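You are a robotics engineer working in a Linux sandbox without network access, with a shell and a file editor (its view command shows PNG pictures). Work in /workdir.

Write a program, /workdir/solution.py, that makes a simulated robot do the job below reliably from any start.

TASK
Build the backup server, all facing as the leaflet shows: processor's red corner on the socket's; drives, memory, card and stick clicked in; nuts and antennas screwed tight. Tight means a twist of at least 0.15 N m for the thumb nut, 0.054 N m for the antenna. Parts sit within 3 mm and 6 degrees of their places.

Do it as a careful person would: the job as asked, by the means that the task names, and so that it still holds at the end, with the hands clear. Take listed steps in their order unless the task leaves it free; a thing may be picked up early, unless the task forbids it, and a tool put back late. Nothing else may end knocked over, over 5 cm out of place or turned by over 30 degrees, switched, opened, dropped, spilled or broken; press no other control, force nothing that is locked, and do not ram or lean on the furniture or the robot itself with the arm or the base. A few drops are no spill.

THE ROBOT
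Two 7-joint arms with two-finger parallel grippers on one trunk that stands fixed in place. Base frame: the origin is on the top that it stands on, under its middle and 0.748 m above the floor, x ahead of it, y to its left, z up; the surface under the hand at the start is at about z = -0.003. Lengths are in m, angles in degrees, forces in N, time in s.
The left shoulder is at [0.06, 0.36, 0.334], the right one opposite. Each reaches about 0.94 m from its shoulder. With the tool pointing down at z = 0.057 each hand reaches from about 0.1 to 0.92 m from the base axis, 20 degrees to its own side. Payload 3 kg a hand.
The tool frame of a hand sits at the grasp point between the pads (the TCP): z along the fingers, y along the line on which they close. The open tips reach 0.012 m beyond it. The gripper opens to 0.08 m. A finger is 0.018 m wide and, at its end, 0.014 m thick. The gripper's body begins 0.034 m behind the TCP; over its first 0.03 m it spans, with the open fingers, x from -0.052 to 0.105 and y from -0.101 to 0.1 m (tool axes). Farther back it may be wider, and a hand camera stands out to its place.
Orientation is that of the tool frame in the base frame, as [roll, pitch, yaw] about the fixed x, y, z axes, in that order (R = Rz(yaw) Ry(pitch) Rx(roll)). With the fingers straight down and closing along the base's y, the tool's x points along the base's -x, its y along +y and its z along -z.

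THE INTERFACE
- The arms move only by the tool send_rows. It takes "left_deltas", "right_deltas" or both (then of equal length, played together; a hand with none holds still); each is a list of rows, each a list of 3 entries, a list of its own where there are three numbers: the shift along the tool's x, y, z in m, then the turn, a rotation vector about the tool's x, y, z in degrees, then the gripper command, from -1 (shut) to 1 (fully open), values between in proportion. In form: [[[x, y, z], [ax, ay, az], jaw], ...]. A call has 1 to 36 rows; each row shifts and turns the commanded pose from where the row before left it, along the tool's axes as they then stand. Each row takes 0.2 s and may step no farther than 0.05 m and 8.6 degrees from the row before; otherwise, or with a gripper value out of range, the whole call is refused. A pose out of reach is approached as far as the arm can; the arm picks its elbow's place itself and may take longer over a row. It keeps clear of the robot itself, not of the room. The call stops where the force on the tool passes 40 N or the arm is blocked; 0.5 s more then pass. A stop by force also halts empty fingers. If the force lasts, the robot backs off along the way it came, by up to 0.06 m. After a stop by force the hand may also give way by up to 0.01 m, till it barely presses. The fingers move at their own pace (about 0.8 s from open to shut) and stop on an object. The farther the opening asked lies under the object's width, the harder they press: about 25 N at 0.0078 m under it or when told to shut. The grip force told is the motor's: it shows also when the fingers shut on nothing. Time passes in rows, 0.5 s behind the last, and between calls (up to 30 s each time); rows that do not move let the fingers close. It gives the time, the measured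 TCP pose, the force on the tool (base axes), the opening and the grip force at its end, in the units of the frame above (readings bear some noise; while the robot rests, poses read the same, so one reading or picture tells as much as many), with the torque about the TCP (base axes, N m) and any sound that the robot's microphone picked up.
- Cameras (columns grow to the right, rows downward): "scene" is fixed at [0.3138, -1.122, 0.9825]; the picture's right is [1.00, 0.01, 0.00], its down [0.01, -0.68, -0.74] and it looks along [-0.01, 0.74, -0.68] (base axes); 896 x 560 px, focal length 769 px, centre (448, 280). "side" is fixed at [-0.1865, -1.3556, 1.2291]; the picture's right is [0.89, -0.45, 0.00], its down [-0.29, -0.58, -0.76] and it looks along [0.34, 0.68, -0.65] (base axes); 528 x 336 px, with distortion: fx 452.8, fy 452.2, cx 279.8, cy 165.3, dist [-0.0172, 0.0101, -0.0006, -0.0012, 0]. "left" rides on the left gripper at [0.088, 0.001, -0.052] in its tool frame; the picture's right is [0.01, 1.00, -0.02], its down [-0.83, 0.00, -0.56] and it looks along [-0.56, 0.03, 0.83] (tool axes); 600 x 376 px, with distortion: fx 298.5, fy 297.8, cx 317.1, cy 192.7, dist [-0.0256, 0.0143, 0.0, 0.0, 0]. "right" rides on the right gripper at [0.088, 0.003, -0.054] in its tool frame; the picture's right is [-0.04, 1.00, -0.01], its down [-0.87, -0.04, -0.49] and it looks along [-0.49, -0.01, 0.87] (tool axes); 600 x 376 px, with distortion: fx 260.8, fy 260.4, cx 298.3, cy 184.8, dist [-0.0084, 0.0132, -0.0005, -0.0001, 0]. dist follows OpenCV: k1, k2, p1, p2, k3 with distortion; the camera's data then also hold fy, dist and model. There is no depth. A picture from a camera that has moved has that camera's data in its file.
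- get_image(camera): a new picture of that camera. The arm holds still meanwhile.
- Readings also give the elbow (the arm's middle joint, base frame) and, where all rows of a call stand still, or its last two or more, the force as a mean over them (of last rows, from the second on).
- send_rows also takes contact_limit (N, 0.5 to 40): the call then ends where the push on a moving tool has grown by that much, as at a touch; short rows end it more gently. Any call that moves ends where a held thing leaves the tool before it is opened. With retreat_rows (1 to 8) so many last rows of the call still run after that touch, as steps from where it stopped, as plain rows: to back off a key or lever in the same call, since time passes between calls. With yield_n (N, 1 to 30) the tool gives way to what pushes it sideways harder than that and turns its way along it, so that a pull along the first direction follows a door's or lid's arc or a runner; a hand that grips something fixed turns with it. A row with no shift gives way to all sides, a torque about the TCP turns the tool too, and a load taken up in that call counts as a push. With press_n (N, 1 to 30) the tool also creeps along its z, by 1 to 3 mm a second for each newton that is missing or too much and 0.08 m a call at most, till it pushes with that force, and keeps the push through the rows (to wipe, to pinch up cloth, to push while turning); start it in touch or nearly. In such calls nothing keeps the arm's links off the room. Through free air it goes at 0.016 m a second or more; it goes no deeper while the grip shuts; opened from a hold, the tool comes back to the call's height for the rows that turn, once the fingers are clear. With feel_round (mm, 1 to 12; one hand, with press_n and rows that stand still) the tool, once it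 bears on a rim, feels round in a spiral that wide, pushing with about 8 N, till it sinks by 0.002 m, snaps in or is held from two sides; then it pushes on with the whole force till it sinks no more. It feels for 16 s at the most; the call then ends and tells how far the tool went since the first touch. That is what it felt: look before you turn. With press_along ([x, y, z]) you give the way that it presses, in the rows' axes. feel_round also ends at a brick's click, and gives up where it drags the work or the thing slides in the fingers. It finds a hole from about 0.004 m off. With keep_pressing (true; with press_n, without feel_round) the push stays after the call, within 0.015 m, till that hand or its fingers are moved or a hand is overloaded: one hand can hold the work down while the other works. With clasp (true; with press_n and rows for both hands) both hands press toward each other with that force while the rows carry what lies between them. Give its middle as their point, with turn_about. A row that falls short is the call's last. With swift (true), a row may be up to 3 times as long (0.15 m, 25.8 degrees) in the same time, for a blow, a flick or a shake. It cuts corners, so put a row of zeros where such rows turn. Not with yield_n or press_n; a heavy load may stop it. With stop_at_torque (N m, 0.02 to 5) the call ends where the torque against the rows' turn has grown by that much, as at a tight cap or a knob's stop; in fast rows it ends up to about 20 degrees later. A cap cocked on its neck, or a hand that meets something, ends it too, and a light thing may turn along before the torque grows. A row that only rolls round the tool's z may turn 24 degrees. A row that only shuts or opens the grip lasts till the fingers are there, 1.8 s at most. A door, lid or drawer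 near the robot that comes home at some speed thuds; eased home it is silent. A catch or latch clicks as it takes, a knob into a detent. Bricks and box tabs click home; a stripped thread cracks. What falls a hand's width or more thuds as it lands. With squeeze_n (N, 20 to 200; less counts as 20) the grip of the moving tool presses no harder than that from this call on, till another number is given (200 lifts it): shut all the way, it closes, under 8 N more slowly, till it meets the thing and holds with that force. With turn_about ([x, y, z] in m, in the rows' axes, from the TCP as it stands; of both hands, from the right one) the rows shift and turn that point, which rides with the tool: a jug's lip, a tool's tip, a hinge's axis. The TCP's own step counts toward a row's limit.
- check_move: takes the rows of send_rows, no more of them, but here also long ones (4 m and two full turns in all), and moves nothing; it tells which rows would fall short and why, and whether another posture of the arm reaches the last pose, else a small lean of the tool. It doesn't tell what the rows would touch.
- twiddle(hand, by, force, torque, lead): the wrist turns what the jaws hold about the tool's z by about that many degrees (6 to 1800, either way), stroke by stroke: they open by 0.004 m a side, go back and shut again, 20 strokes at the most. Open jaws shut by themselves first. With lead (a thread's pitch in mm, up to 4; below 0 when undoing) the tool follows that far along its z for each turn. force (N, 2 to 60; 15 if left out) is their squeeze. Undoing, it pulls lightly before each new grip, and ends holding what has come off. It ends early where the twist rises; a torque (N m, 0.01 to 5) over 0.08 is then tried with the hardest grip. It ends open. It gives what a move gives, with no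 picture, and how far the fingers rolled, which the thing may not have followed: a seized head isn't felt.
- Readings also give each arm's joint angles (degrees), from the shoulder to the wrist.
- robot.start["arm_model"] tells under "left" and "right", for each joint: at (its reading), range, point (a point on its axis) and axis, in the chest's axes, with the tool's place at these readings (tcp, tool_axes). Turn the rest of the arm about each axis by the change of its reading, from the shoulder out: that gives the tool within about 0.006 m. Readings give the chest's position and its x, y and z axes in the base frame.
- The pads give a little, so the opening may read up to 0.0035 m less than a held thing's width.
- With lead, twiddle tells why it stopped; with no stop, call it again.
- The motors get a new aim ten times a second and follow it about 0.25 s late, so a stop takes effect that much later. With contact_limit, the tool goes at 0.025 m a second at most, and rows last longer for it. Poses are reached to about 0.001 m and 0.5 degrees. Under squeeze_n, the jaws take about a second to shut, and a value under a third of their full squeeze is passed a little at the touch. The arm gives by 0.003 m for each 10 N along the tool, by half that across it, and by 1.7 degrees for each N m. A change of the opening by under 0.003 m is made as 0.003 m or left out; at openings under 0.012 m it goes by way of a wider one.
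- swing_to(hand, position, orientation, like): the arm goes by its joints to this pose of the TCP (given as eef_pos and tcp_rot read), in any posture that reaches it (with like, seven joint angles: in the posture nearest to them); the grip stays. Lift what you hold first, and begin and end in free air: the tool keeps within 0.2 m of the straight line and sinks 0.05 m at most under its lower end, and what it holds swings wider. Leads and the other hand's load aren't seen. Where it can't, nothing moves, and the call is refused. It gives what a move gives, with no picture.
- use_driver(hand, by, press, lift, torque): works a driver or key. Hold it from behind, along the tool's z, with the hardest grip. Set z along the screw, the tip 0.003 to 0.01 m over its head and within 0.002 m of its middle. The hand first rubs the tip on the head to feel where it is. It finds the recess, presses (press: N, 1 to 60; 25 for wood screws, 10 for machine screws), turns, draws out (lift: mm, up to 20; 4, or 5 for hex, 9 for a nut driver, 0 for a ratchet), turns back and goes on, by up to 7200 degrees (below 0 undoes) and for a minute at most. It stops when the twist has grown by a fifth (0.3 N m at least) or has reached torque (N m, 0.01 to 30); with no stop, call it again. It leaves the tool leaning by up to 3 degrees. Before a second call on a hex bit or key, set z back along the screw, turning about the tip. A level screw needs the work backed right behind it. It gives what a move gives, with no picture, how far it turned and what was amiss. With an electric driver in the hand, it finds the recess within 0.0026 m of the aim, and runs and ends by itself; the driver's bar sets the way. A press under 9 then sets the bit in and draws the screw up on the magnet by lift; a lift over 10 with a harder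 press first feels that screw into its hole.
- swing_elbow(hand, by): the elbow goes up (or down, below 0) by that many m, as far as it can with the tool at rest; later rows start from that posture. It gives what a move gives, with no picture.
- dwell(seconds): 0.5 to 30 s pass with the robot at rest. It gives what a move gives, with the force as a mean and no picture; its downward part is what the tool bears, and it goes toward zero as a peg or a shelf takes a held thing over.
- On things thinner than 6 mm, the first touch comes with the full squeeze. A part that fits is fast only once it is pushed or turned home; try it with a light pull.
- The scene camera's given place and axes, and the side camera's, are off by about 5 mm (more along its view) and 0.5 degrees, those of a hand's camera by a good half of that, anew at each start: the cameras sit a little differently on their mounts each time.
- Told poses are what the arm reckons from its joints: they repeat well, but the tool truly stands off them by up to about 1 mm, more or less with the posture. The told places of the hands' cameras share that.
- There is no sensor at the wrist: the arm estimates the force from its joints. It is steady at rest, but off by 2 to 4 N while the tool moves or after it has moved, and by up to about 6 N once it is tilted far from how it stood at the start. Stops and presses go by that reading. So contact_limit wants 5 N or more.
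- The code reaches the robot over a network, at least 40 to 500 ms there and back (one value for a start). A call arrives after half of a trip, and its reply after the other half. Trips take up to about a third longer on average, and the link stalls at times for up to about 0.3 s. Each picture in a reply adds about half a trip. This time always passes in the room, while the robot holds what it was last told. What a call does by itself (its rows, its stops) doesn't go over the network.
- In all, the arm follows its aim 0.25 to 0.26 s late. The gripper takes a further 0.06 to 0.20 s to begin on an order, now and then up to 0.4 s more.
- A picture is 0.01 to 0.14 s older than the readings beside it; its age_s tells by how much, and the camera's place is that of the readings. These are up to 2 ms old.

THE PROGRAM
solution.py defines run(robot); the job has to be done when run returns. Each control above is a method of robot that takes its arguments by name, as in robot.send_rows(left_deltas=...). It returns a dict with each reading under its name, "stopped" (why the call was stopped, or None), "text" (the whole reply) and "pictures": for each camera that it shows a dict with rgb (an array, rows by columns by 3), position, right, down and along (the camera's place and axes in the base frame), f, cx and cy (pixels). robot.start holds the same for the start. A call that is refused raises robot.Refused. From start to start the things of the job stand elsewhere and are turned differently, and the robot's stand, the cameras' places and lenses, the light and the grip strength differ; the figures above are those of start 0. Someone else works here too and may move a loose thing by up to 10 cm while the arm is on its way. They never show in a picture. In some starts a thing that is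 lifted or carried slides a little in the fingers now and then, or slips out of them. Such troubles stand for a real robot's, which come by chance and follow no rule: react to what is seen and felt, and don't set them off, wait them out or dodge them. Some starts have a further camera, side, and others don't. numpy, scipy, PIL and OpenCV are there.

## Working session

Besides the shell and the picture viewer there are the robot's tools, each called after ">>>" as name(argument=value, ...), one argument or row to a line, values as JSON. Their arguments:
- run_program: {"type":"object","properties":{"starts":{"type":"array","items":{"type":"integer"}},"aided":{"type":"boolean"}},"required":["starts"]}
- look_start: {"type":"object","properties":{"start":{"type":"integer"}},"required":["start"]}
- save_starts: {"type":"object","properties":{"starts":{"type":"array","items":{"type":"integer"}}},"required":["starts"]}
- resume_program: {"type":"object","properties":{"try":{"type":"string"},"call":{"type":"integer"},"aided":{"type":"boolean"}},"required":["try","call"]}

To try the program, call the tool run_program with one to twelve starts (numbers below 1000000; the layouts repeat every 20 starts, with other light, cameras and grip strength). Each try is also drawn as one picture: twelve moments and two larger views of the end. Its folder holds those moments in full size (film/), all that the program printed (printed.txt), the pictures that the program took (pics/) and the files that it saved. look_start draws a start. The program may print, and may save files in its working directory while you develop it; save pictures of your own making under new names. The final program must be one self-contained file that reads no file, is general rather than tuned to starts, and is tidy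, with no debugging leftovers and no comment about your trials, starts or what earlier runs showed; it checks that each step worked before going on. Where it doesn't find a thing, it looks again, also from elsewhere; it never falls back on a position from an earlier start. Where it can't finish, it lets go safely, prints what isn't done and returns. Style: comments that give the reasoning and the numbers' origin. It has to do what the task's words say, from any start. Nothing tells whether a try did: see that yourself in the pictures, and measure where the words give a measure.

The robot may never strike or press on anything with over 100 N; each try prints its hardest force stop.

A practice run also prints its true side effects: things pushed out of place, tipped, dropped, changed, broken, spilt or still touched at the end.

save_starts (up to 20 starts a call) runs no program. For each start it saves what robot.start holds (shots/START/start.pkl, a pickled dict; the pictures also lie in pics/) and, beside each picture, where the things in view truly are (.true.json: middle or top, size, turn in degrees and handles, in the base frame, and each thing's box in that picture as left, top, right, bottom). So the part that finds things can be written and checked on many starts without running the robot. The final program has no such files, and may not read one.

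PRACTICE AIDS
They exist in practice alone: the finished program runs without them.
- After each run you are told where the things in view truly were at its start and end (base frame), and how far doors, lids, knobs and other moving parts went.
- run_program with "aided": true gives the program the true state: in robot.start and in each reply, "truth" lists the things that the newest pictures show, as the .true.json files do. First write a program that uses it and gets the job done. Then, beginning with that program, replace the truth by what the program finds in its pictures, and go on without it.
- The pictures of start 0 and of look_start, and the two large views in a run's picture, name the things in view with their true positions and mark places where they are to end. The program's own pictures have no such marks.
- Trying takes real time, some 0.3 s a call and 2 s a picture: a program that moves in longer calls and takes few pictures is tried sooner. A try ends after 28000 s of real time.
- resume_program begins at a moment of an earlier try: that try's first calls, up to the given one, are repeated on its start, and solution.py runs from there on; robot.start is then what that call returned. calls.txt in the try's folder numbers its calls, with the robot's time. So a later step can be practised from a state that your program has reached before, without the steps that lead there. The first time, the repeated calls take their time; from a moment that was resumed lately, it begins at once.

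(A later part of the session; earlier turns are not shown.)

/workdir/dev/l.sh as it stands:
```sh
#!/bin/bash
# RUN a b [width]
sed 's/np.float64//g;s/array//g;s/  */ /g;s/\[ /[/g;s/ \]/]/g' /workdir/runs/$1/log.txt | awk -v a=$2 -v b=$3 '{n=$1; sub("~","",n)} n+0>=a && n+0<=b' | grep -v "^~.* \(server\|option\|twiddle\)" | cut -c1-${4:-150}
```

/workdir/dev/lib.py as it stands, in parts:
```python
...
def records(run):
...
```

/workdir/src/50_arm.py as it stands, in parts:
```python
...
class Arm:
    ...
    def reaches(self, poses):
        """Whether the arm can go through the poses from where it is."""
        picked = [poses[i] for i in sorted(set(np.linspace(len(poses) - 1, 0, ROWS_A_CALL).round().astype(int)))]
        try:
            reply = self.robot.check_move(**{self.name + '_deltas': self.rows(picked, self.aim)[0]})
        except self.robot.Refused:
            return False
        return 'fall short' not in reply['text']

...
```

```bash
cd /workdir && sed -n 256,420p src/60_job.py
```

```text
                    body, score = other if other[1] > score + 0.02 else (body, score)
            if score > 0.45 and lean_of(before.pose) < 45:
                break
        self.note = round(score, 2), enough, round(lean_of(body.pose)) #dev
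        if score * max(scene.credit(kind, body, views, others), 1) < enough:
            return None
        if lean_of(body.pose) < 8:                              # it leans in its slot, and the fingers will right it
            body = scene.settled(body)
        alike = likenesses(kind, body) + likenesses(kind, body, kind in (CARD, DRIVE, CELL, FAN, PROCESSOR))
        as_planned = min(alike, key=lambda one: apart(one.pose, before.pose)[1])
        return faced(kind, as_planned, views, others, part.was_lost, part.trust)

    def has_left(self, part, views):
        """Whether the pictures show enough of a part's place to tell that it is not there."""
        hiding = self.scene.bodies(part)
        if sum(edges.share.sum() for edges in edges_of(part.body, views, hiding, 1)) < 40:
            return False
        return fit(part.body, views, leeway(2, 5, 1, 3), hiding, 100)[1] < 0.25

    def locate(self, part, views):
        """Measure a part in near pictures. False if it or a neighbour is not where it was."""
        scene, before = self.scene, part.body
        body = self.measure_near(part, views)
        part.body = body or before
        log('  located', len(views), six(inverse(before.pose) @ part.body.pose), *self.note, true_error(part), faced.note if part.kind.front else '', quiet=self.note[0] > .42 and true_error.size < 1.4 and len(views) > 1 and not self.note[2]) #dev
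        gone = [other for other in scene.parts if other is not part and other.body and other.seat is None
                and other.body.gap(before) < 120 and self.has_left(other, views)] + [part] * (body is None)
        for other in gone:
            log('  MOVED', other.kind.name, true_error(other)) #dev
            (other.refute if other is part else other.lose)()
        for other in gone:
            if other.body is None:
                self.look_again(other)
        return not gone and (apart(before.pose, part.body.pose) < (12, 16)).all()

    # Taking a part -----------------------------------------------------------------------------

    def in_reach(self, grip, *onwards):
        """Whether the arm can take the part where it is, and carry it to a further pose of the part."""
        arm = grip.arm
        self.use(arm)
        poses = arm.route(arm.aim, grip.tool, self.clear_height(arm, grip.tool, None))
        for pose in onwards:
            poses += arm.route(grip.tool, pose @ grip.hold, self.clear_height(arm, grip.tool, grip))
        return arm.reaches(poses)

    def takers(self, giving_arm, part, seats):
        arms = [arm for arm in self.arms if arm is not giving_arm]
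        grips = sorted(grips_from_top(arms, part, seats, self.scene.server), key=lambda grip: grip.cost)
        cheapest = {}                                           # of the seats that one hold can go to
        for grip in grips:
            if grip.cost < 170 and grip.hold.tobytes() not in cheapest and fits_at_seat(grip, self.scene):
                cheapest[grip.hold.tobytes()] = grip
        return list(cheapest.values())

    def grip_to_seat(self, arms, part, seats):
        """The easiest grip that takes the part straight to one of the seats, if there is any."""
        scene, beyond = self.scene, set()
        grips = (grip for grip in with_room(grips_from_top(arms, part, seats, scene.server), scene)
                 if (grip.arm, grip.hold.tobytes()) not in beyond and fits_at_seat(grip, scene))
        for grip in itertools.islice(grips, 60):
            log('  option', grip.note, grip.arm.name, 'w', round(grip.width), 'lean', round(180 - lean_of(grip.tool)), 'along', round(grip.hold[0, 3]), quiet=grip.note[0] < 70) #dev
            if not self.in_reach(grip):
                beyond.add((grip.arm, grip.hold.tobytes()))
            elif self.in_reach(grip, scene.server.pose @ grip.seat):
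                return grip
        return None

    def grip_to_hand(self, arms, part, seats):
        """The easiest grip that takes the part to the other hand, if there is any."""
        takers = {arm: self.takers(arm, part, seats) for arm in arms}
        for grip in itertools.islice(with_room(grips_from_above(arms, part), self.scene), 120):
            if any(self.in_reach(grip, pose) for _, pose in meetings(grip, takers[grip.arm])[:2]):
                log('  pick', grip.note, grip.arm.name, 'w', round(grip.width), 'lean', round(180 - lean_of(grip.tool)), six(grip.hold)) #dev
                return grip
        return None

    def grip_to_table(self, arms, part):
        """Any grip at all: the part can be set down in the open, and taken anew there."""
        grips = (grip for source in (grips_from_above, rough_grips)
                 for grip in itertools.islice(with_room(source(arms, part), self.scene), 30))
        grip = next(filter(self.in_reach, grips), None) #dev
        log('  to table', grip and (grip.note, round(grip.width), round(grip.overlap), six(grip.hold))); return grip #dev
        return next(filter(self.in_reach, grips), None)

    def drag(self, part):
        """Draw a part that lies against something away from it, under the shut fingers."""
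        if part.seat is not None or any(stands_in(part.body, holder) for holder in self.scene.holders):
            return
        for arm, tool, way in itertools.islice(drags(self.arms, part, self.scene), 15):
            self.use(arm)
            if arm.reaches(arm.route(arm.aim, tool, self.clear_height(arm, tool, None)) + [shift(*way) @ tool]):
                log('  DRAG', way.round(), round(180 - lean_of(tool)), part.body.middle.round()) #dev
                part.dragged.append(part.body.middle + DRAG * unit(way))
                arm.set_jaws(0)
                self.go(arm, shift(z=HOVER) @ tool, GENTLE_STEP)
                arm.feel_to(shift(z=-3) @ tool, 1.6, 8)
                part.lose()
                arm.lean_on(shift(z=-2) @ arm.pose)             # some 7 N, and less than a card is thick
                arm.follow([shift(*way) @ arm.aim], 4, free=False)
                raise Trouble('it had to be drawn into the open')

    def make_room(self, part):
        """The tall drives may keep the hands off a part. Stand one in a bay, to be clicked in when its turn comes."""
        drives = [other for other in self.scene.parts if other.kind is DRIVE]
        if part.kind is DRIVE or part.body.gap(self.scene.server) < 10 or not any(
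                drive.body and drive.seat is None and length(drive.body.middle - part.body.middle) < 200 for drive in drives):
            return False
        log('  MAKE ROOM') #dev
        self.fill(DRIVE, self.scene.free_places(DRIVE)[-1], loosely=True)
        return True

    def choose(self, part, seats):
        while True:
            if part.body is None:
                self.look_again(part)
            self.untwist()
            if len(part.missed) > 2 * len(part.dragged) + 1:
                self.drag(part)
            arms = self.arms_in_turn()
            grip = self.grip_to_seat(arms, part, seats) if lean_of(part.body.pose) < 50 else None
            if grip is None and part.seat is None:
                if lean_of(part.body.pose) < 8 and self.make_room(part):
                    continue
                grip = self.grip_to_hand(arms, part, seats)
                if grip is None and self.make_room(part):
                    continue
                grip = grip or self.grip_to_table(arms, part)
            if grip is None:
                part.passed_over += 1
                self.drag(part)
                raise Trouble('no hand gets at it')
            part.tried.append((grip.arm, grip.hold))
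            return grip

    def approach(self, grip):
        grip.arm.set_jaws(grip.opening)
        self.go(grip.arm, grip.hover, GENTLE_STEP)

    def close_on(self, grip):
        """From the hover, go over the part and shut the fingers."""
        arm, part = grip.arm, grip.part
        part.missed.append(grip.tips)                           # till it is known to have worked
        arm.feel_to(grip.tool, 4, 15)
        short, back = (arm.pose - grip.tool)[:3, 3], unit((grip.hover - grip.tool)[:3, 3])
        if length(np.cross(short, back)) > 2.5 or short @ back > max(2.5, 0.4 * grip.overlap):
            raise Trouble('the fingers do not get round it')
        if short @ back > 1.5:                                  # one stands on a holder or a mat's edge
            arm.follow([shift(*0.7 * back) @ arm.pose], 2)
        hold = between_pads(inverse(part.body.pose) @ arm.pose, grip.hold)
        arm.set_jaws(0)
        log('  width', round(arm.width, 1), round(grip.width, 1), arm.reply[arm.name + '_grasp_force'], arm.force, quiet=abs(arm.width - grip.width + 1) < 1.5) #dev
        if not max(grip.width - 5, 0.9) < arm.width < grip.width + 2.5:         # the pads give by up to 3.5 mm
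            if (part.seat is not None or part.was_lost) and arm.width < grip.width / 3 and not self.scene.other_hand:
                part.refute()
            raise Trouble('the fingers did not close on it')
        part.missed.pop()
        part.trust = 0.15
        grip.hold, grip.width, self.grip, arm.heard = hold, arm.width, grip, ''

    def lift_out(self):
        """Draw the part out of its holder, twisting it to and fro: if it jammed, the light mat would come along."""
        arm, shape = self.grip.arm, self.grip.part.kind.shape
        twist = min(4.5, np.degrees(0.8 / shape.high[0]))       # its ends move by a little more than the slot's play
        steps = [(0, 0, 0.6 * row, 0, 0, twist * np.sin(row * np.pi / 3)) for row in range(1, 25)] + [(0, 0, 24, 0, 0, 0)]
```

```bash
cd /workdir && sed -n 420,575p src/60_job.py
```

```text
        steps = [(0, 0, 0.6 * row, 0, 0, twist * np.sin(row * np.pi / 3)) for row in range(1, 25)] + [(0, 0, 24, 0, 0, 0)]
        arm.move([nudged(arm.aim, np.array(step), self.grip.part.body.middle) for step in steps], 2.5)

    def take_in_seat(self, part, seats):
        grip = self.choose(part, [min(seats, key=lambda seat: apart(seat, part.seat)[1])])
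        self.approach(grip)
        if not self.track_server([grip.arm.look()]):
            self.find_server_again(grip.arm)
        self.approach(grip)
        self.close_on(grip)

    def take(self, part, seats):
        for _ in range(4):
            grip = self.choose(part, seats)
            if length(grip.arm.wrist(grip.tool)) < NEAREST + 20:
                self.untwist(grip.tool)
            views = self.close_views(grip)
            if not views or self.locate(part, views):
                break
        else:
            raise Trouble('its place stays in doubt')
        self.approach(grip)
        score = fit(part.body, [grip.arm.look()], leeway(0.7, 0.5, 1.5, 1), self.scene.bodies(part))[1]
        log('  pre', round(score, 2), true_error(part), quiet=score > .38 and true_error.size < 1.6) #dev
        if score < 0.3:                                         # someone may have moved it just now
            views = self.close_views(grip)
            if views and not self.locate(part, views):
                raise Trouble('it was moved')
            self.approach(grip)
        self.close_on(grip)
        part.seat = None
        self.lift_out()

    def hand_over(self, seats):
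        """Hold the part out to the other hand, which looks at it and takes it by its top."""
        giver, scene = self.grip, self.scene
        part, other = giver.part, self.arms[giver.arm is self.arms[0]]
        other.swing(other.aside)
        for taker, pose in meetings(giver, self.takers(giver.arm, part, seats))[:12]:
            if all(grip.arm.reaches(grip.arm.route(grip.arm.aim, pose @ grip.hold, MEETING_PLACE[2] + 20))
                   for grip in (giver, taker)):
                break
        else:
            self.park(other)
            self.put_down()
            raise Trouble('no hand gets it to its seat')
        log('  meeting', round(taker.width), six(taker.hold), six(pose)) #dev
        self.go(giver.arm, pose @ giver.hold, 2 * GENTLE_STEP)
        part.body = part.body.at(giver.arm.pose @ inverse(giver.hold))
        self.grip, self.working, scene.other_hand = None, taker.arm, giver.hand(part.body.pose, giver.width)
        try:
            views = self.close_views(taker)
            body, score = fit(part.body, views, leeway_about(giver.tool, part.body, (2, 1, 2, 1, 4, 1)),
                              scene.other_hand, 200)
            log('  offered', len(views), six(inverse(part.body.pose) @ body.pose), round(score, 2), true_error(part, body)) #dev
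            if score < 0.25:
                raise Trouble('it is not seen in the fingers')
            part.body = faced(part.kind, body, views, scene.other_hand, True)       # its underside shows only now
            if apart(part.body.pose, body.pose)[1] > 45:
                turned = inverse(part.body.pose) @ body.pose
                giver.hold, giver.lift = turned @ giver.hold, turned[:3, :3] @ giver.lift
                raise Trouble('it is the other way round')
            self.approach(taker)
            self.close_on(taker)
        finally:
            keeper, leaver = (taker, giver) if self.grip else (giver, taker)
            self.grip, self.working, scene.other_hand = keeper, keeper.arm, []
            leaver.arm.set_jaws(leaver.width + 8)
            leaver.arm.follow([leaver.arm.aim @ shift(z=-PARTING)], GENTLE_STEP)
            self.park(leaver.arm)

    # Putting it in -----------------------------------------------------------------------------

    def over_seat(self, height, beside=(0, 0)):
        """The tool's pose with the part that far over its home."""
        return self.scene.server.pose @ self.grip.seat @ shift(*beside, height) @ self.grip.hold

    def off_seat(self):
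        """Where the held part is, seen from its home."""
        return inverse(self.scene.server.pose @ self.grip.seat) @ self.grip.arm.pose @ inverse(self.grip.hold)

    def follow_slide(self, view):
        """See whether the held part has slid down or swivelled between the pads, and if so allow for it."""
        grip, body, tool = self.grip, self.grip.part.body, self.grip.arm.pose
        if grip.part.kind in (PROCESSOR, CELL) or grip.part.kind.clicks and grip.width < 12:
            return                                              # too little shows; that is left to touch
        view.load, pads = [], tool @ shift(z=TIP - min(grip.overlap, 18) / 2)
        still = fit(body, [view], leeway_about(pads, body, (0.4,) * 6), [self.scene.server])[1]
        slid, score = best(fit(lower, [view], leeway_about(pads, lower, (1, 0.4, 2, 0.3, 5, 0.3)), [self.scene.server], 150)
                           for lower in (body.at(shift(z=-down) @ body.pose) for down in (1, 5, 9, 13)))
        log('  held', round(still, 2), round(score, 2), six(inverse(body.pose) @ slid.pose), true_error(grip.part), quiet=score < still + .12 and true_error.size < 2) #dev
        if score > max(still + 0.15, 0.5):
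            grip.part.body, grip.hold = slid, between_pads(inverse(slid.pose) @ tool, grip.hold)
            if not fits_at_seat(grip, self.scene, 0):
                self.put_down()
                raise Trouble('it has slid too far')
        view.load = [grip.part.body]

    def bring(self, rim):
        """Carry the part over its seat, and see that both are still as they were before going lower."""
        arm, views = self.grip.arm, []
        for height, step in ((CLEAR_HEIGHT - self.grip.seat[2, 3], 3 * GENTLE_STEP), (rim + SLIDE + 4, GENTLE_STEP)):
            self.go(arm, self.over_seat(height), step)
            views.append(self.look(arm))
            self.follow_slide(views[-1])
            if not self.track_server(views):
                before = self.scene.server.pose
                self.find_server_again(arm)
                if apart(before, self.scene.server.pose).max() > 3:
                    raise Trouble('the server is not where it was')
                self.go(arm, self.over_seat(height), step)

    def probe(self, rim, beside):
        """Set the part down lightly, that far beside its seat, and give the height at which it stays."""
        arm, kind = self.grip.arm, self.grip.part.kind
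        over = max(self.off_seat()[2, 3], rim + 4)
        arm.move([shift(z=over - self.off_seat()[2, 3]) @ arm.pose, self.over_seat(over, beside)], 4)
        arm.feel_to(self.over_seat(rim - min(kind.mouth + 1, 4.5), beside), 1.6, 14)
        return self.off_seat()[2, 3]

    def sinks_in(self, height, rim):
        """Whether some 15 N get a plate on from that height: its catch yields by 0.5 to 2 mm, the rim by less."""
        arm, upon = self.grip.arm, self.grip.arm.aim
        for depth in (4, 5):
            arm.press(upon, depth)
        reached = self.off_seat()[2, 3]
        arm.press(upon, 0)
        log('  sunk', round(height - rim, 1), round(height - reached, 1), quiet=height - reached > .9) #dev
        return reached < np.clip(height - 0.45, rim - 2, rim - 1.2)

    def enter(self, tries):
        """Get the part into the mouth of its seat. False if it has not gone in at so many tries.

        The play is some 0.3 mm a side, and camera and arm are good to 0.5 mm. So the part is set down
        lightly, and where it bears on the rim it is lifted and set down a little beside, in the order
        of a sunflower's seeds. Nothing is dragged over the rim.
        """
        grip, kind = self.grip, self.grip.part.kind
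        rim = expected = kind.depth * self.scene.server.scale - 0.2
        self.bring(rim)
        centre, beside, seed, probes = np.zeros(2), np.zeros(2), 0, [(rim, 0, 0)]
        notes = [] #dev
        for count in range(1, tries + 1):
            height = self.probe(rim, beside)
            notes.append(np.r_[self.off_seat()[:2, 3], height - expected].round(1)) #dev
            inside = height < rim - kind.entry
            if kind in (MEMORY, CARD) and height < rim - 0.5:   # their mouths are too shallow to go by the height alone
                inside = self.sinks_in(height, rim)
                rim, probes = (rim, probes) if inside else (height, [(height, 0, 0)])
            if inside or 'snap' in grip.arm.heard:
                log('  entered', len(notes), *notes[:-1][:3], notes[-1], quiet=len(notes) < 4) #dev
                grip.hold = shift(*self.off_seat()[:2, 3], rim - expected) @ grip.hold
                grip.part.seat, grip.part.turned = grip.seat, 0
                return True
            probes.append((height, *beside))
            seed = 0 if height > rim + 1.5 else seed + 1
```

```bash
cd /workdir && cat dev/seq.py; sed -n 1,60p dev/lib.py; cat dev/rec.py
```

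```text
exec(open('/workdir/dev/lib.py').read())
run, n0, n1, ref = sys.argv[1], *map(int, sys.argv[2:5]); only = len(sys.argv) > 5
R = [r for r in records('/workdir/runs/' + run) if isinstance(r[2], dict)]
P = pickle.load(open('/workdir/runs/%s/cal.pk' % run, 'rb'))[0]
h = 'left' if 'left_deltas' in R[ref][1] else 'right'; p0 = np.array(R[ref][2][h + '_eef_pos']) * 1e3
for n in range(n0, n1 + 1):
    name, kw, r = R[n]
    if 'left_eef_pos' in r and name != 'get_image' and (not only or 'contact_limit' in kw):
        print('%d %s F%s w%.1f %s;' % (n, ((np.array(r[h + '_eef_pos']) * 1e3 - p0) @ P[:3, :3]).round(1), np.round(r[h + '_force'] @ P[:3, :3]).astype(int), r[h + '_gripper_width'] * 1e3, r.get('heard') or ''), end=' ')
print(R[ref][2][h + '_tcp_rot'], np.round(R[ref][2][h + '_joint angles']))
import glob, pickle, sys, time, os
os.environ['OPENBLAS_NUM_THREADS']='1'
for f in sorted(glob.glob('/workdir/src/*.py')): exec(compile(open(f).read(), f, 'exec'))
cv2.setNumThreads(1)
np.set_printoptions(precision=2, suppress=True, linewidth=200)
def records(run):
    f = open(run + '/rec.pk', 'rb'); out = []
    while True:
        try: out.append(pickle.load(f))
        except Exception: break
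    files = [p for p in sorted(glob.glob(run + '/pics/*.png'), key=lambda p: int(p.split('/')[-1].split('_')[0])) if not p.split('/')[-1].startswith('000')]; k = 0
    for name, kw, rep in out:
        if isinstance(rep, dict):
            for c, p in rep['pictures'].items():
                if name == 'start': p['file'] = run + '/pics/000_%s.png' % c
                elif k < len(files): p['file'] = files[k]; assert c in files[k], (c, files[k]); k += 1
    return out
def load(run, cal=False, only=None):
    mounts = {'left': Mount(), 'right': Mount()}; views = []; truth = {}
    if cal:
        P, S, M = pickle.load(open(run + '/cal.pk', 'rb'))[:3]; load.server = Body(SERVER, P, S)
        for h in M: mounts[h].error = M[h]
    for n, (name, kw, rep) in enumerate(r for r in records(run) if isinstance(r[2], dict)):
        if not isinstance(rep, dict): continue
        if 'left_eef_pos' in rep: st = rep
        for t in rep.get('truth') or []:
            if 'centre' in t and not any(k[0] == t['name'] and length(np.subtract(k[1], t['centre'])) < .004 for k in truth): truth[t['name'], tuple(t['centre'])] = t
        for h, p in rep['pictures'].items():
            if h in mounts and 'file' in p and (only is None or n in only or len(mounts[h].readings) < 12):
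                T = shift(*np.array(st[h + '_eef_pos']) * 1000); T[:3, :3] = Rotation.from_euler('xyz', st[h + '_tcp_rot'], degrees=True).as_matrix()
                v = View({**p, 'rgb': cv2.imread(p['file'])[:, :, ::-1]}, mounts[h], T, st[h + '_gripper_width'] * 1000); v.hand = h; v.file = p['file']; v.truth = rep.get('truth'); v.state = st; v.n = n; views.append(v)
    return [v for v in views if only is None or v.n in only], mounts, list(truth.values())
def survey_run(s): return [r for r in glob.glob('/workdir/runs/00[789]_start%d' % s)][0]
def draw(view, bodies, sc=2, crop=None, others=(), gamma=0.6):
    im = cv2.resize((255 * (view.rgb[:, :, ::-1] / 255) ** gamma).astype(np.uint8), None, fx=sc, fy=sc, interpolation=cv2.INTER_CUBIC)
    for b in bodies:
        for u in view.pixels(b.world(b.shape.points[view.outline(b, [o for o in list(bodies) + list(others) if o is not b])])):
            cv2.circle(im, tuple(np.round(((u + 0.5) * sc - 0.5) * 16).astype(int).tolist()), 10, (255, 0, 255), -1, cv2.LINE_AA, 4)
    if crop: im = cv2.getRectSubPix(im, crop, tuple(np.clip(np.round(view.pixels(bodies[0].middle) * sc), 0, np.array(im.shape[1::-1]) - 1)))
    return np.ascontiguousarray(im[::-1, ::-1])
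def sheet(name, ims, cols):
    ims = list(ims)
    while len(ims) % cols: ims.append(np.zeros_like(ims[0]))
    cv2.imwrite('/workdir/v/%s.png' % name, np.vstack([np.hstack(ims[i:i + cols]) for i in range(0, len(ims), cols)]))
def pmap(f, xs):
    import multiprocessing as mp
    with mp.Pool(2) as p: return p.map(f, xs, 1)
def true_parts(T, S):
    out = []
    for t in T:
        for k in LEAFLET_ORDER:
            if k.name == t['name'] and t['tilt'] < 20:
                out.append((k, Body(k.shape, shift(t['centre'][0] * 1e3, t['centre'][1] * 1e3, t['foot_top_z'][0] * 1e3) @ turn(z=t['yaw'] + k.yaw), S)))
    return out
def six(T): return np.r_[T[:3, 3], rotvec(T)].round(1)
def log(*a, quiet=False): print(*a)
def true_error(*a): return ''

import pickle as _pk, time as _time
class Recorder:
    def __init__(self, robot):
        self._r = robot; self.Refused = robot.Refused; self.start = robot.start; self._f = open('rec.pk', 'wb'); self.n = 0; self.t = 0; self.truth = robot.start.get('truth')
        self._save('start', {}, robot.start)
    def _save(self, name, kw, rep):
        if isinstance(rep, dict): rep = {**rep, 'pictures': {c: {k: v for k, v in p.items() if k != 'rgb'} for c, p in rep.get('pictures', {}).items()}}
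        _pk.dump((name, kw, rep), self._f); self._f.flush()
    def __getattr__(self, name):
        def f(**kw):
            try: rep = getattr(self._r, name)(**kw)
            except self._r.Refused as e:
                self._save(name, kw, 'REFUSED ' + str(e)); raise
            self._save(name, kw, rep); self.n += 1; self.t = rep.get('time', self.t)
            if rep.get('truth'): self.truth = rep['truth']
            return rep
        return f
```

```bash
cd /workdir && cat > dev/calls.py <<'E'
exec(open('/workdir/dev/lib.py').read())
run, n0, n1 = sys.argv[1], int(sys.argv[2]), int(sys.argv[3])
n = -1
for name, kw, r in records('/workdir/runs/' + run):
    if isinstance(r, dict): n += 1
    if not n0 <= n <= n1: continue
    if not isinstance(r, dict): print('  ', name, r[:300]); continue
    h = kw.get('hand') or ('left' if 'left_deltas' in kw else 'right')
    if name == 'check_move': print(n, name, h, r['text'][:int(sys.argv[4]) if len(sys.argv) > 4 else 200].replace('\n', ' ')); continue
    if name == 'get_image': print(n, name); continue
    print(n, name, h, len(kw.get(h + '_deltas', [])), np.round(np.array(r[h + '_eef_pos']) * 1e3), np.round(r[h + '_tcp_rot']), np.round(r[h + '_joint angles']), r['stopped'], '|', r['text'].split('\n')[0][:int(sys.argv[4]) if len(sys.argv) > 4 else 200])
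E
python3 dev/calls.py 046_start246 795 862 330 | sed 's/  */ /g'; tail -30 runs/046_start246/log.txt | cut -c1-200; tail -8 runs/046_start246/printed.txt
```

```text
795 check_move left every row is in reach
796 check_move left every row is in reach
797 check_move left every row is in reach
798 send_rows left 36 [ 362. -266. 220.] [180. 5. 1.] [ 28. 43. 47. 87. -28. 65. -100.] None | time: 1740.9
799 send_rows left 5 [ 257. -335. 125.] [178. 4. -19.] [ 41. 56. 45. 81. -36. 60. -108.] None | time: 1743.7
800 get_image
801 check_move left every row is in reach
802 send_rows left 8 [ 257. -335. 124.] [175. 0. -79.] [ 36. 61. 54. 80. -46. 64. -164.] None | time: 1747.8
803 get_image
804 send_rows left 1 [ 256. -335. 124.] [175. 0. -79.] [ 36. 61. 54. 80. -46. 64. -164.] None | time: 1750.7
805 send_rows left 5 [ 253. -336. 102.] [175. -20. -87.] [ 28. 60. 53. 96. -58. 35. -165.] None | time: 1752.5
806 send_rows left 1 [ 253. -336. 102.] [175. -20. -87.] [ 28. 60. 53. 96. -58. 35. -165.] None | time: 1753.7
807 send_rows left 1 [ 253. -336. 102.] [175. -20. -87.] [ 28. 60. 53. 96. -58. 35. -165.] None | time: 1755.1
808 send_rows left 7 [ 252. -336. 142.] [175. -20. -87.] [ 26. 57. 56. 97. -55. 38. -166.] None | time: 1757.5
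809 check_move left left hand would fall short: row 4, 5 (row 4: the arm would meet the robot's body; short by 0.018 m and 0.0 degrees; no clear posture reaches the last pose from here; it does with the tool turned by [-10.0, 11.0, -4.0] degrees about the base axes)
810 check_move left left hand would fall short: row 5, 6 (row 5: the arm would meet the robot's body; short by 0.017 m and 0.0 degrees; no clear posture reaches the last pose from here; it does with the tool turned by [-15.0, 1.0, 0.0] degrees about the base axes)
811 check_move left left hand would fall short: row 5, 6 (row 5: the arm would meet the robot's body; short by 0.015 m and 0.0 degrees; no clear posture reaches the last pose from here; it does with the tool turned by [-15.0, 1.0, 0.0] degrees about the base axes)
812 check_move left left hand would fall short: row 6, 7 (row 6: the arm would meet the robot's body; short by 0.009 m and 0.0 degrees; no clear posture reaches the last pose from here; it does with the tool turned by [-15.0, 1.0, 0.0] degrees about the base axes)
813 check_move left left hand would fall short: row 4, 5 (row 4: the arm would meet the robot's body; short by 0.016 m and 0.0 degrees; no clear posture reaches the last pose from here; it does with the tool turned by [-10.0, 11.0, -4.0] degrees about the base axes)
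814 check_move left left hand would fall short: row 5, 6 (row 5: the arm would meet the robot's body; short by 0.015 m and 0.0 degrees; no clear posture reaches the last pose from here; it does with the tool turned by [-15.0, 1.0, 0.0] degrees about the base axes)
815 check_move left left hand would fall short: row 5, 6 (row 5: the arm would meet the robot's body; short by 0.013 m and 0.0 degrees; no clear posture reaches the last pose from here; it does with the tool turned by [-15.0, 1.0, 0.0] degrees about the base axes)
816 check_move left left hand would fall short: row 6, 7 (row 6: the arm would meet the robot's body; short by 0.007 m and 0.0 degrees; no clear posture reaches the last pose from here; it does with the tool turned by [-15.0, 1.0, 0.0] degrees about the base axes)
817 send_rows left 36 [493. 553. 338.] [-175. 1. 154.] [-80. -18. 50. 129. 19. 68. -65.] None | time: 1771.1
818 send_rows left 11 [260. 690. 339.] [ 180. -0. -120.] [-102. -37. 39. 145. 24. 68. -19.] None | time: 1774.4
819 swing_to left 0 [260. 690. 340.] [-180. 0. -120.] [ 13. -61. -57. 142. -48. 85. 42.] None | time: 1779.6
820 swing_to right 0 [ 260. -690. 340.] [-180. 0. 120.] [-58. -29. -1. 146. -1. 63. 1.] None | time: 1782.8
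821 check_move right every row is in reach
822 check_move right every row is in reach
823 check_move right every row is in reach
824 send_rows right 14 [ 285. -333. 116.] [-179. -31. -176.] [-20. -11. 29. 166. 7. 54. -3.] None | time: 1788.2
825 get_image
826 check_move right every row is in reach
827 send_rows right 11 [ 284. -333. 116.] [150. -6. -94.] [-12. -10. 20. 166. 4. 54. -81.] None | time: 1792.8
828 get_image
829 send_rows right 1 [ 284. -333. 116.] [150. -6. -94.] [-12. -10. 20. 166. 4. 54. -81.] None | time: 1795.7
830 send_rows right 6 [ 250. -336. 84.] [180. -35. -98.] [-24. -83. 112. 174. 75. 77. -93.] None | time: 1799.2
831 get_image
832 send_rows right 6 [ 249. -335. 59.] [180. -35. -98.] [-26. -82. 117. 172. 80. 74. -92.] None | time: 1802.2
833 send_rows right 1 [ 249. -335. 59.] [180. -35. -98.] [-26. -82. 117. 172. 80. 74. -92.] None | time: 1803.8
834 send_rows right 28 [ 250. -335. 83.] [ 180. -35. -100.] [-25. -83. 111. 173. 75. 78. -92.] None | time: 1810.5
835 send_rows right 1 [ 250. -335. 83.] [-180. -35. -98.] [-23. -85. 112. 174. 76. 78. -93.] None | time: 1811.7
836 send_rows right 36 [ 249. -335. 188.] [158. -47. -83.] [ -31. -95. 94. 165. 44. 97. -109.] None | time: 1814.3
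837 send_rows right 1 [ 249. -335. 188.] [159. -47. -83.] [ -31. -95. 94. 165. 44. 96. -109.] None | time: 1815.5
838 send_rows right 31 [ 249. -335. 188.] [159. -47. -83.] [ -31. -95. 94. 165. 44. 96. -109.] None | time: 1816.8
839 send_rows right 1 [ 249. -335. 188.] [159. -47. -83.] [ -31. -95. 94. 165. 44. 96. -109.] None | time: 1818.0
840 check_move right right hand would fall short: row 1, 2, 3, 4, 5, 6, 7, 8, 9, 10, 11, 12, 14, 15, 16 (row 1: the arm would meet the robot's body; short by 0.021 m and 2.0 degrees; another posture of the arm reaches the last pose)
841 check_move right right hand would fall short: row 1, 2, 3, 4, 5, 6, 7, 8, 9, 10, 12, 13, 14 (row 1: the arm would meet the robot's body; short by 0.021 m and 2.0 degrees; another posture of the arm reaches the last pose)
842 check_move right right hand would fall short: row 1, 2, 3, 4, 5, 6, 7, 8, 10, 11, 12, 13, 14, 15, 16, 17, 18, 19, 20, 23, 24 (row 1: the arm would meet the robot's body; short by 0.021 m and 2.0 degrees; another posture of the arm reaches the last pose)
843 check_move right right hand would fall short: row 1, 2, 3, 4, 5, 6, 7, 8, 9, 10, 12, 13, 14 (row 1: the arm would meet the robot's body; short by 0.021 m and 2.0 degrees; another posture of the arm reaches the last pose)
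844 check_move right right hand would fall short: row 1, 2, 3, 4, 5, 6, 7, 8, 9, 10, 12, 13, 14 (row 1: the arm would meet the robot's body; short by 0.021 m and 2.0 degrees; another posture of the arm reaches the last pose)
845 check_move right right hand would fall short: row 1, 2, 3, 4, 5, 6, 7, 8, 9, 10, 11, 13, 14, 15 (row 1: the arm would meet the robot's body; short by 0.021 m and 2.0 degrees; another posture of the arm reaches the last pose)
846 check_move right right hand would fall short: row 1, 2, 3, 4, 5, 6, 7, 8, 9, 10, 11, 12, 13, 18, 21, 22, 23 (row 1: the arm would meet the robot's body; short by 0.021 m and 2.0 degrees; another posture of the arm reaches the last pose)
847 check_move right right hand would fall short: row 1, 2, 3, 4, 5, 6, 7, 8, 9, 10, 11, 12, 14, 17, 18 (row 1: the arm would meet the robot's body; short by 0.021 m and 2.0 degrees; another posture of the arm reaches the last pose)
848 check_move right right hand would fall short: row 1, 2, 3, 4, 5, 6, 7, 8, 9, 10, 11, 12, 13, 14, 15, 16, 17, 18, 19, 20, 22, 23, 24 (row 1: the arm would meet the robot's body; short by 0.021 m and 2.0 degrees; another posture of the arm reaches the last pose)
849 check_move right right hand would fall short: row 1, 2, 3, 4, 5, 6, 7, 8, 9, 10, 11, 13, 14, 15 (row 1: the arm would meet the robot's body; short by 0.021 m and 2.0 degrees; another posture of the arm reaches the last pose)
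850 check_move right right hand would fall short: row 1, 2, 3, 4, 5, 6, 7, 8, 9, 11, 12, 13, 14, 15, 16, 19, 20 (row 1: the arm would meet the robot's body; short by 0.021 m and 2.0 degrees; another posture of the arm reaches the last pose)
851 check_move right right hand would fall short: row 1, 2, 3, 4, 5, 6, 7, 8, 9, 10, 11, 12, 14, 17, 18 (row 1: the arm would meet the robot's body; short by 0.021 m and 2.0 degrees; another posture of the arm reaches the last pose)
852 check_move right right hand would fall short: row 1, 2, 3, 4, 5, 6, 7, 8, 9, 10, 11, 12, 13, 14, 15, 16, 17, 18, 21, 22, 23 (row 1: the arm would meet the robot's body; short by 0.021 m and 2.0 degrees; another posture of the arm reaches the last pose)
853 check_move right right hand would fall short: row 1, 2, 3, 4, 5, 6, 7, 8, 9, 11, 12, 13 (row 1: the arm would meet the robot's body; short by 0.021 m and 2.0 degrees; another posture of the arm reaches the last pose)
854 check_move right right hand would fall short: row 1, 2, 3, 4, 5, 6, 7, 8, 9, 10, 12, 13, 14 (row 1: the arm would meet the robot's body; short by 0.021 m and 2.0 degrees; another posture of the arm reaches the last pose)
855 send_rows right 1 [ 249. -335. 188.] [159. -47. -83.] [ -31. -95. 94. 165. 44. 96. -109.] None | time: 1827.7
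856 send_rows right 31 [ 249. -335. 188.] [159. -47. -83.] [ -31. -95. 94. 165. 44. 96. -109.] None | time: 1829.0
857 send_rows right 1 [ 249. -335. 188.] [159. -47. -83.] [ -31. -95. 94. 165. 44. 96. -109.] None | time: 1830.2
858 send_rows right 31 [ 249. -335. 188.] [159. -47. -83.] [ -31. -95. 94. 165. 44. 96. -109.] None | time: 1831.5
859 send_rows right 1 [ 249. -335. 188.] [159. -47. -83.] [ -31. -95. 94. 165. 44. 96. -109.] None | time: 1832.7
860 send_rows right 31 [ 249. -335. 188.] [159. -47. -83.] [ -31. -95. 94. 165. 44. 96. -109.] None | time: 1834.0
861 send_rows right 1 [ 249. -335. 188.] [159. -47. -83.] [ -31. -95. 94. 165. 44. 96. -109.] None | time: 1835.2
862 send_rows right 31 [ 249. -335. 188.] [159. -47. -83.] [ -31. -95. 94. 165. 44. 96. -109.] None | time: 1836.5
1501   pushed 22 (np.float64(-4.0), 23) (np.float64(-5.0), 26) (np.float64(-5.5), 27) [-2.8  1.2] [ 215.6 -462.9   -5.5   -0.2   19.3  109.7]  lean 50
1514   no viewpoint
1524   no viewpoint
1524 Traceback (most recent call last):
  File "solution.py", line 2447, in fill
    return self.install(part, seats, loosely)
           ~~~~~~~~~~~~^^^^^^^^^^^^^^^^^^^^^^
  File "solution.py", line 2409, in install
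    if not sure and not (self.inspect(grip) and (again or 'snap' in grip.arm.heard or not kind.clicks)):
                         ~~~~~~~~~~~~^^^^^^
  File "solution.py", line 2336, in inspect
    if not self.track_server(views):
           ~~~~~~~~~~~~~~~~~^^^^^^^
  File "solution.py", line 1877, in track_server
    fits.append((scene.server, scene.support(views[-1], held) - 0.08 * leap))
                                             ~~~~~^^^^
IndexError: list index out of range

1524 GIVEN UP the hard drive is not home after 18 attempts
1529 == hard drive [191. 130.  73.] 2299s
~1531   untwist 50 [ 13. -61. -57. 142. -48.  85.  42.] [-58. -29.  -1. 146.  -0.  62.   2.]
~1531   option (22, np.float64(7.4)) right w 72 lean 0 along 0
~1539   server 1 [ 0.2 -0.1 -0.1 -0.  -0.  -0.1] [np.float64(0.57), np.float64(0.57)]
~1543   width 71.8 71.5 40.4 [-2.5  0.6  1.9]
1551   pushed 8 (np.float64(3.0), 14) (np.float64(2.9), 17) (np.float64(2.9), 19) [-0.9 -4. ] [ 0.7 -0.1  2.9 -0.3 -0.3 -0.1] snap lean 0
~1560   broadside
~1563   server 3 [0.1 0.1 0.2 0.  0.  0. ] [np.float64(0.5), np.float64(0.5)]
1563   seated [ 0.1 -0.   1.1] 0.3 0.74 true [-0.1  0.8  1.4] y-1 t0
1575 VERDICT [('antenna', 0, 'missing'), ('boot stick', 0, 'missing'), ('hard drive', 0, 'missing'), ('hard drive', 1, 'missing')]
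1578 END 2398s
hard drive: there is no place to set it down
hard drive: there is no place to set it down
hard drive: there is no place to set it down
hard drive: there is no place to set it down
hard drive: there is no place to set it down
hard drive: there is no place to set it down
While leaving off: there is no place to set it down
Not done: hard drive, hard drive, hard drive, boot stick
```

```bash
cd /workdir && bash dev/l.sh 046_start246 876 1530 170 | grep -v "open place\|== hard\|no place to set" | head -70; python3 dev/calls.py 046_start246 880 915 100 | sed 's/  */ /g' | grep -v check_move
```

```text
876 TROUBLE the hand fell short
877 == boot stick [250. -336. 32.] 1855s
878 TROUBLE the hand fell short
879 == boot stick [250. -336. 32.] 1857s
880 TROUBLE the hand fell short
881 == boot stick [250. -336. 32.] 1860s
882 TROUBLE the hand fell short
882 GIVEN UP the boot stick is not home after 18 attempts
899 NO SWING [-31. -95. 94. 165. 44. 96. -109.]
900 TROUBLE the hand fell short
1172 GIVEN UP the hard drive is not home after 18 attempts
1189 NO SWING [-31. -95. 94. 165. 44. 96. -109.]
1190 TROUBLE the hand fell short
1462 GIVEN UP the hard drive is not home after 18 attempts
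1479 NO SWING [-31. -95. 94. 165. 44. 96. -109.]
1501 pushed 22 ((-4.0), 23) ((-5.0), 26) ((-5.5), 27) [-2.8 1.2] [215.6 -462.9 -5.5 -0.2 19.3 109.7] lean 50
1514 no viewpoint
1524 no viewpoint
1524 Traceback (most recent call last):
1524 GIVEN UP the hard drive is not home after 18 attempts
880 send_rows right 31 [ 249. -335. 188.] [159. -47. -83.] [ -31. -95. 94. 165. 44. 96. -109.] None | time: 1859.0
881 send_rows right 1 [ 249. -335. 188.] [159. -47. -83.] [ -31. -95. 94. 165. 44. 96. -109.] None | time: 1860.2
882 send_rows right 31 [ 249. -335. 188.] [159. -47. -83.] [ -31. -95. 94. 165. 44. 96. -109.] None | time: 1861.5
883 send_rows right 1 [ 249. -335. 188.] [159. -47. -83.] [ -31. -95. 94. 165. 44. 96. -109.] None | time: 1862.7
899 send_rows right 31 [ 249. -335. 188.] [159. -47. -83.] [ -31. -95. 94. 165. 44. 96. -109.] None | time: 1872.4
 swing_to REFUSED it found no way there; nothing moved
900 send_rows right 31 [ 249. -335. 188.] [159. -47. -83.] [ -31. -95. 94. 165. 44. 96. -109.] None | time: 1874.2
901 send_rows right 1 [ 249. -335. 188.] [159. -47. -83.] [ -31. -95. 94. 165. 44. 96. -109.] None | time: 1875.4
```

```bash
cd /workdir && for r in runs/04[0-6]_* runs/03[5-9]_*; do if [ -f $r/printed.txt ]; then c=$(grep -c "fell short" $r/printed.txt); [ $c -gt 0 ] && echo "$r $c $(grep 'fell short' $r/printed.txt | sort | uniq -c | tr '\n' ';')"; fi; done; ls -d runs/04[0-6]_* runs/03[5-9]_* | wc -l; cat src/55_grip.py
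```

```text
runs/043_start226 1       1 boot stick: the hand fell short;
runs/044_start184 3       2 memory module: the hand fell short;      1 network card: the hand fell short;
runs/045_start233 2       2 hard drive: the hand fell short;
runs/046_start246 19      17 boot stick: the hand fell short;      2 hard drive: the hand fell short;
99


# ---------------------------------------------------------------------------------------------
# Ways to hold a part
# ---------------------------------------------------------------------------------------------

BETWEEN_PADS = lattice(np.linspace(-8, 8, 7), np.arange(-45, 45.1, 0.25), (-4, 2, 8, 10, 11.5))
SIDES = [turn(), turn(x=180), turn(x=90), turn(x=-90), turn(y=90), turn(y=-90)]
MEETING_PLACE = (380, 0, 330)       # in easy reach of both hands, and over the leaflet's top
PARTING = 80                        # how far a hand draws back from a meeting
HOVER = 10                          # of the fingertips over a part, before they go down
DRAG = 35                           # frees a finger's thickness even beside a part that rolls, and so goes half as far
HOPELESS = 400                      # of an arm's effort


@dataclass(eq=False)
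class Grip:
    """A hand on a part, in the part's frame."""

    arm: Arm
    part: Part
    hold: np.ndarray                # the tool's pose
    lift: np.ndarray                # the shift that takes the fingers off it
    width: float
    opening: float
    cost: float
    seat: np.ndarray = None         # where it goes in the server's frame; None if to the other hand

    @property
    def tool(self):
        return self.part.body.pose @ self.hold

    @property
    def hover(self):
        return self.part.body.pose @ shift(*self.lift) @ self.hold

    @property
    def tips(self):
        """The middles of the open fingers' ends."""
        return apply(self.tool, [(0, side * (self.width / 2 + 12), TIP) for side in (-1, 1)])

    @property
    def overlap(self):
        """How far the fingers reach down the part."""
        return length(self.lift) - HOVER

    def hand(self, pose, opening, touch=0.0):
        """The hand with the part at that pose, less the mm by which the fingertips may stop short at a touch."""
        return [one.at(shift(z=touch * (one.shape is FINGER)) @ one.pose) for one in self.arm.hand(pose @ self.hold, opening)]


def between_pads(hold, planned):
    """The hold once the pads have centred the part and laid it flat against them, as in the planned one."""
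    off = inverse(hold) @ planned
    return hold @ inverse(shift(y=-off[1, 3]) @ turn(*np.degrees(np.cross(off[:3, 1], [0, 1, 0]))))


def grips_at(arms, part, base, headings, pitches, cost=0.0):
    """The grips that have the fingertips at `base`, a pose in the part's frame with z towards the hand."""
    body = part.body.at(np.eye(4))
    clear = apply(inverse(base), body.corners)[:, 2].max() + HOVER
    for heading, pitch in itertools.product(headings, pitches):
        over_tips = TIP * np.cos(np.radians(pitch)) + 9 * abs(np.sin(np.radians(pitch)))
        tool = tool_pose((0, 0, over_tips), heading, pitch)
        met = BETWEEN_PADS[body.distance(apply(base @ tool, BETWEEN_PADS)) < 0.1, 1]
        if len(met) and np.ptp(met) < WIDEST - 5:
            tool, width = tool @ shift(y=(met.min() + met.max()) / 2), np.ptp(met)
            # Taken by its ends, a plate is centred where its slot leaves least play; the cell's rim is round.
            poor = 25 * (part.kind.clicks and width < 12) + 50 * (part.kind is CELL and width > 12)
            for arm in arms:
                yield Grip(arm, part, base @ tool, clear * base[:3, 2], width, min(width + 12, WIDEST),
                           cost + 1.2 * abs(pitch) + poor)


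def grips_from_top(arms, part, seats, server):
    """The grips with which a part can go into one of the seats; at need higher up, or off a plate's middle."""
    kind, seated = part.kind, part.seat is not None
    plate = kind in (MEMORY, CARD, DRIVE)
    offsets = 3 if kind is CARD else 5 if plate else 1              # a pad on its chip's edge would skew the card
    for more, along in itertools.product((0, 3, 7)[:2 + plate], (0, -8, 8, -16, 16)[:offsets]):
        headings = (0, 180) if along else range(0, 360, kind.headings)
        pitches = [0] if kind.tight and seated else range(-60, 61, 15 if kind.tight else 10 if along else 5)
        base = shift(along, 0, kind.tips * server.scale + more)
        cost = 150 * more / (kind.shape.high[2] - kind.tips) + 4 * abs(along)
        for grip, seat in itertools.product(grips_at(arms, part, base, headings, pitches, cost), seats):
            tool = server.pose @ seat @ grip.hold
            regrip = bool(kind.tight) and lean_of(tool) < 179       # the wrist screws only about its own axis
            folded = bool(kind.tight) * max(420 - length(grip.arm.wrist(tool)), 0)
            yield replace(grip, seat=seat, cost=grip.cost + grip.arm.effort(tool) + 90 * regrip + 0.2 * folded)


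def grips_from_above(arms, part):
    """The grips that pick a part up however it lies, some off its middle to leave the other hand room."""
    body = part.body
    round_one = part.kind is (NUT if abs(body.pose[2, 2]) > 0.7 else CELL)     # as seen from above
    spin = turn(z=bool(part.kind.tight) * np.degrees(np.arctan2(-body.pose[2, 0], body.pose[2, 1])))   # lays its x level
    for side, across in itertools.product(spin @ SIDES, range(0, 180, 30 if round_one else 90)):
        if (body.pose @ side)[2, 2] > 0.6:
            frame = shift(*body.shape.middle * body.scale) @ side @ turn(z=across)
            long, _, high = np.ptp(apply(inverse(frame), body.shape.corners), axis=0)
            depth = min(high * body.scale - 0.3, 20) - high * body.scale / 2
            for along in np.arange(-30, 31, 7.5):               # at 7.5 a pad still covers a round part's middle
                if abs(along) < 0.48 * long:
                    yield from grips_at(arms, part, frame @ shift(along, 0, -depth), (0, 180), range(-45, 46, 15),
                                        0.5 * abs(along))


def rough_grips(arms, part):
    """Random grips that are shallower than those, and askew: the part rights itself between the pads."""
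    random, plain = np.random.default_rng(len(part.missed) + part.passed_over), list(grips_from_above(arms[:1], part))
    for grip in random.choice(plain, 1500) if plain else ():
        askew, less = random.uniform(-25, 25, 3) * random.random(), random.uniform(0, max(grip.overlap - 4, 0))
        aside = random.triangular(-8, 0, 8)
        tips = shift(*less * unit(grip.lift)) @ grip.hold @ shift(aside, 0, TIP) @ turn(*askew) @ turn(y=180)
        for rough in grips_at(arms, part, tips, [0], [0], grip.cost + 4 * (less + abs(aside)) + 2 * length(askew)):
            if rough.width > grip.width - 1.5:                  # both pads still reach its sides
                yield rough


def with_room(grips, scene):
    """Those grips for which the hand has room where the part is: the easiest first, those that keep failing later."""
    def cost_of(grip):
        missed = sum(ramp(length(grip.tips - tip), 30, 5).sum() for tips in grip.part.missed for tip in tips)
        alike = sum((hold * grip.hold)[:3, :3].sum() > 2        # under 60 degrees apart
                    for arm, hold in grip.part.tried if arm is grip.arm)
        return grip.cost + grip.arm.effort(grip.tool) + 12 * missed + 15 * max(alike - 2, 0)

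    def room_for(grip):
        part = grip.part
        if part.seat is not None or not part.was_lost:
            return scene.room(grip.hand(part.body.pose, grip.opening), part)
        hand = grip.hand(part.body.pose, grip.opening, 4)
        gaps = [(min(one.gap(holder) for one in hand[2:]), holder) for holder in scene.holders]
        return min([scene.room(hand, part)] + [gap for gap, holder in gaps if gap < 3 and not stands_in(part.body, holder)])

    cramped, rooms = [], {}
    for cost, grip in sorted(((cost_of(grip), grip) for grip in grips), key=lambda pair: pair[0]):
        if cost > HOPELESS:
            break
        for grip.opening in (grip.opening, min(grip.width + 6, WIDEST)):
            key = grip.arm, grip.hold.tobytes(), grip.opening
            if key not in rooms:
                rooms[key] = room_for(grip)
            grip.note = round(cost), round(rooms[key], 1) #dev
            if rooms[key] >= (3 if grip.part.seat is None else 1):      # the server is known more exactly
                yield grip
                break
        else:
            cramped += [grip] * int(rooms[key] > 0)
    yield from cramped


def fits_at_seat(grip, scene, spare=1.5):
    return scene.room(grip.hand(scene.server.pose @ grip.seat, grip.width + 5, 1.5), grip.part) > spare


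def meetings(giver, takers):
    """Each (taker, the part's pose between the hands) that keeps the hands apart, the easiest first."""
    def pose_for(taker, swivel):
        one, other = giver.hold[:3, 2], taker.hold[:3, 2]
        across = unit(other - one + 1e-3) * giver.arm.side      # each hand comes from its own side,
        ahead = unit(np.cross(across, -one - other + 0.05 * (giver.hold[:3, 0] + taker.hold[:3, 0] + 0.1)))
        pose = shift(*-giver.hold[:3, 3])                       # and both alike from above
        pose[:3] = np.array([ahead, across, np.cross(ahead, across)]) @ pose[:3]
        return shift(*MEETING_PLACE) @ turn(z=swivel) @ pose

    found = []
    for taker in takers:
        giving, taking = giver.hand(np.eye(4), giver.width + 3), taker.hand(np.eye(4), taker.width + 3)
        taking += fingers(taker.hold, max(taker.width - 5, 0))  # or a giver's finger might feel like the part
        if giving[0].gap(taking[0]) > 4:
            gap = min(one.gap(other) for one in giving for other in taking)
            for pose in [pose_for(taker, swivel) for swivel in (0, 30, -30) if gap > 1.5]:
                effort = sum(grip.arm.effort(pose @ grip.hold @ shift(z=-back)) / 2
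                             for grip in (giver, taker) for back in (0, PARTING))
                found.append((taker.cost + effort - 4 * min(gap, 6), taker, pose))
    return [option[1:] for option in sorted(found, key=lambda option: option[0])]


def drags(arms, part, scene):
    """Each (arm, pose of the shut fingers on the part's top, shift) that draws it into the open, the best first."""
    body, things = part.body, scene.bodies(part) + scene.holders
    around = np.vstack([body.world(body.shape.frame) + step for step in ring(0, 0, 30, 5, 6)])

    def gap(way):
        return min(body.at(shift(*way + 2 * UP) @ body.pose).gap(other) for other in things)

    def merit(way):
        """Where it did not get before, something unknown is in the way, such as a mat's edge."""
        barred = sum(unit(way) @ unit(aim - body.middle) for aim in part.dragged if 0.7 < length(aim - body.middle) / DRAG < 1.3)
        return np.log(5 + np.min([other.distance(around + way) for other in things], axis=0).clip(0)).mean() - barred

    least = min(gap(0), 0) - 0.5
    free = [list(itertools.takewhile(lambda way: gap(way) > least, np.linspace(0, far, 8))) for far in ring(0, 0, 2 * DRAG, 0)]
    for way in sorted((ways[-1] for ways in free if len(ways) > 2), key=merit, reverse=True):
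        tools = [(arm, tool_pose(body.middle + ahead * unit(way) + 60 * UP, heading, pitch), abs(pitch) + 2 * ahead)
                 for arm in arms for ahead in (-6, 0, 6, 10) for heading in range(0, 360, 15) for pitch in (0, 20, -20, 40, -40)]
        found = 0
        for arm, tool, cost in sorted(tools, key=lambda one: one[0].effort(shift(z=-45) @ one[1]) + one[2])[:400]:
            for _ in range(6):
                tool = shift(z=-min(finger.gap(body) for finger in fingers(tool, 0))) @ tool
            if found < 3 and all(scene.room(arm.hand(shift(*share * way) @ tool, 0), part) > 1 for share in (0, 1, 0.5)):
                found += 1
                yield arm, tool, way
```

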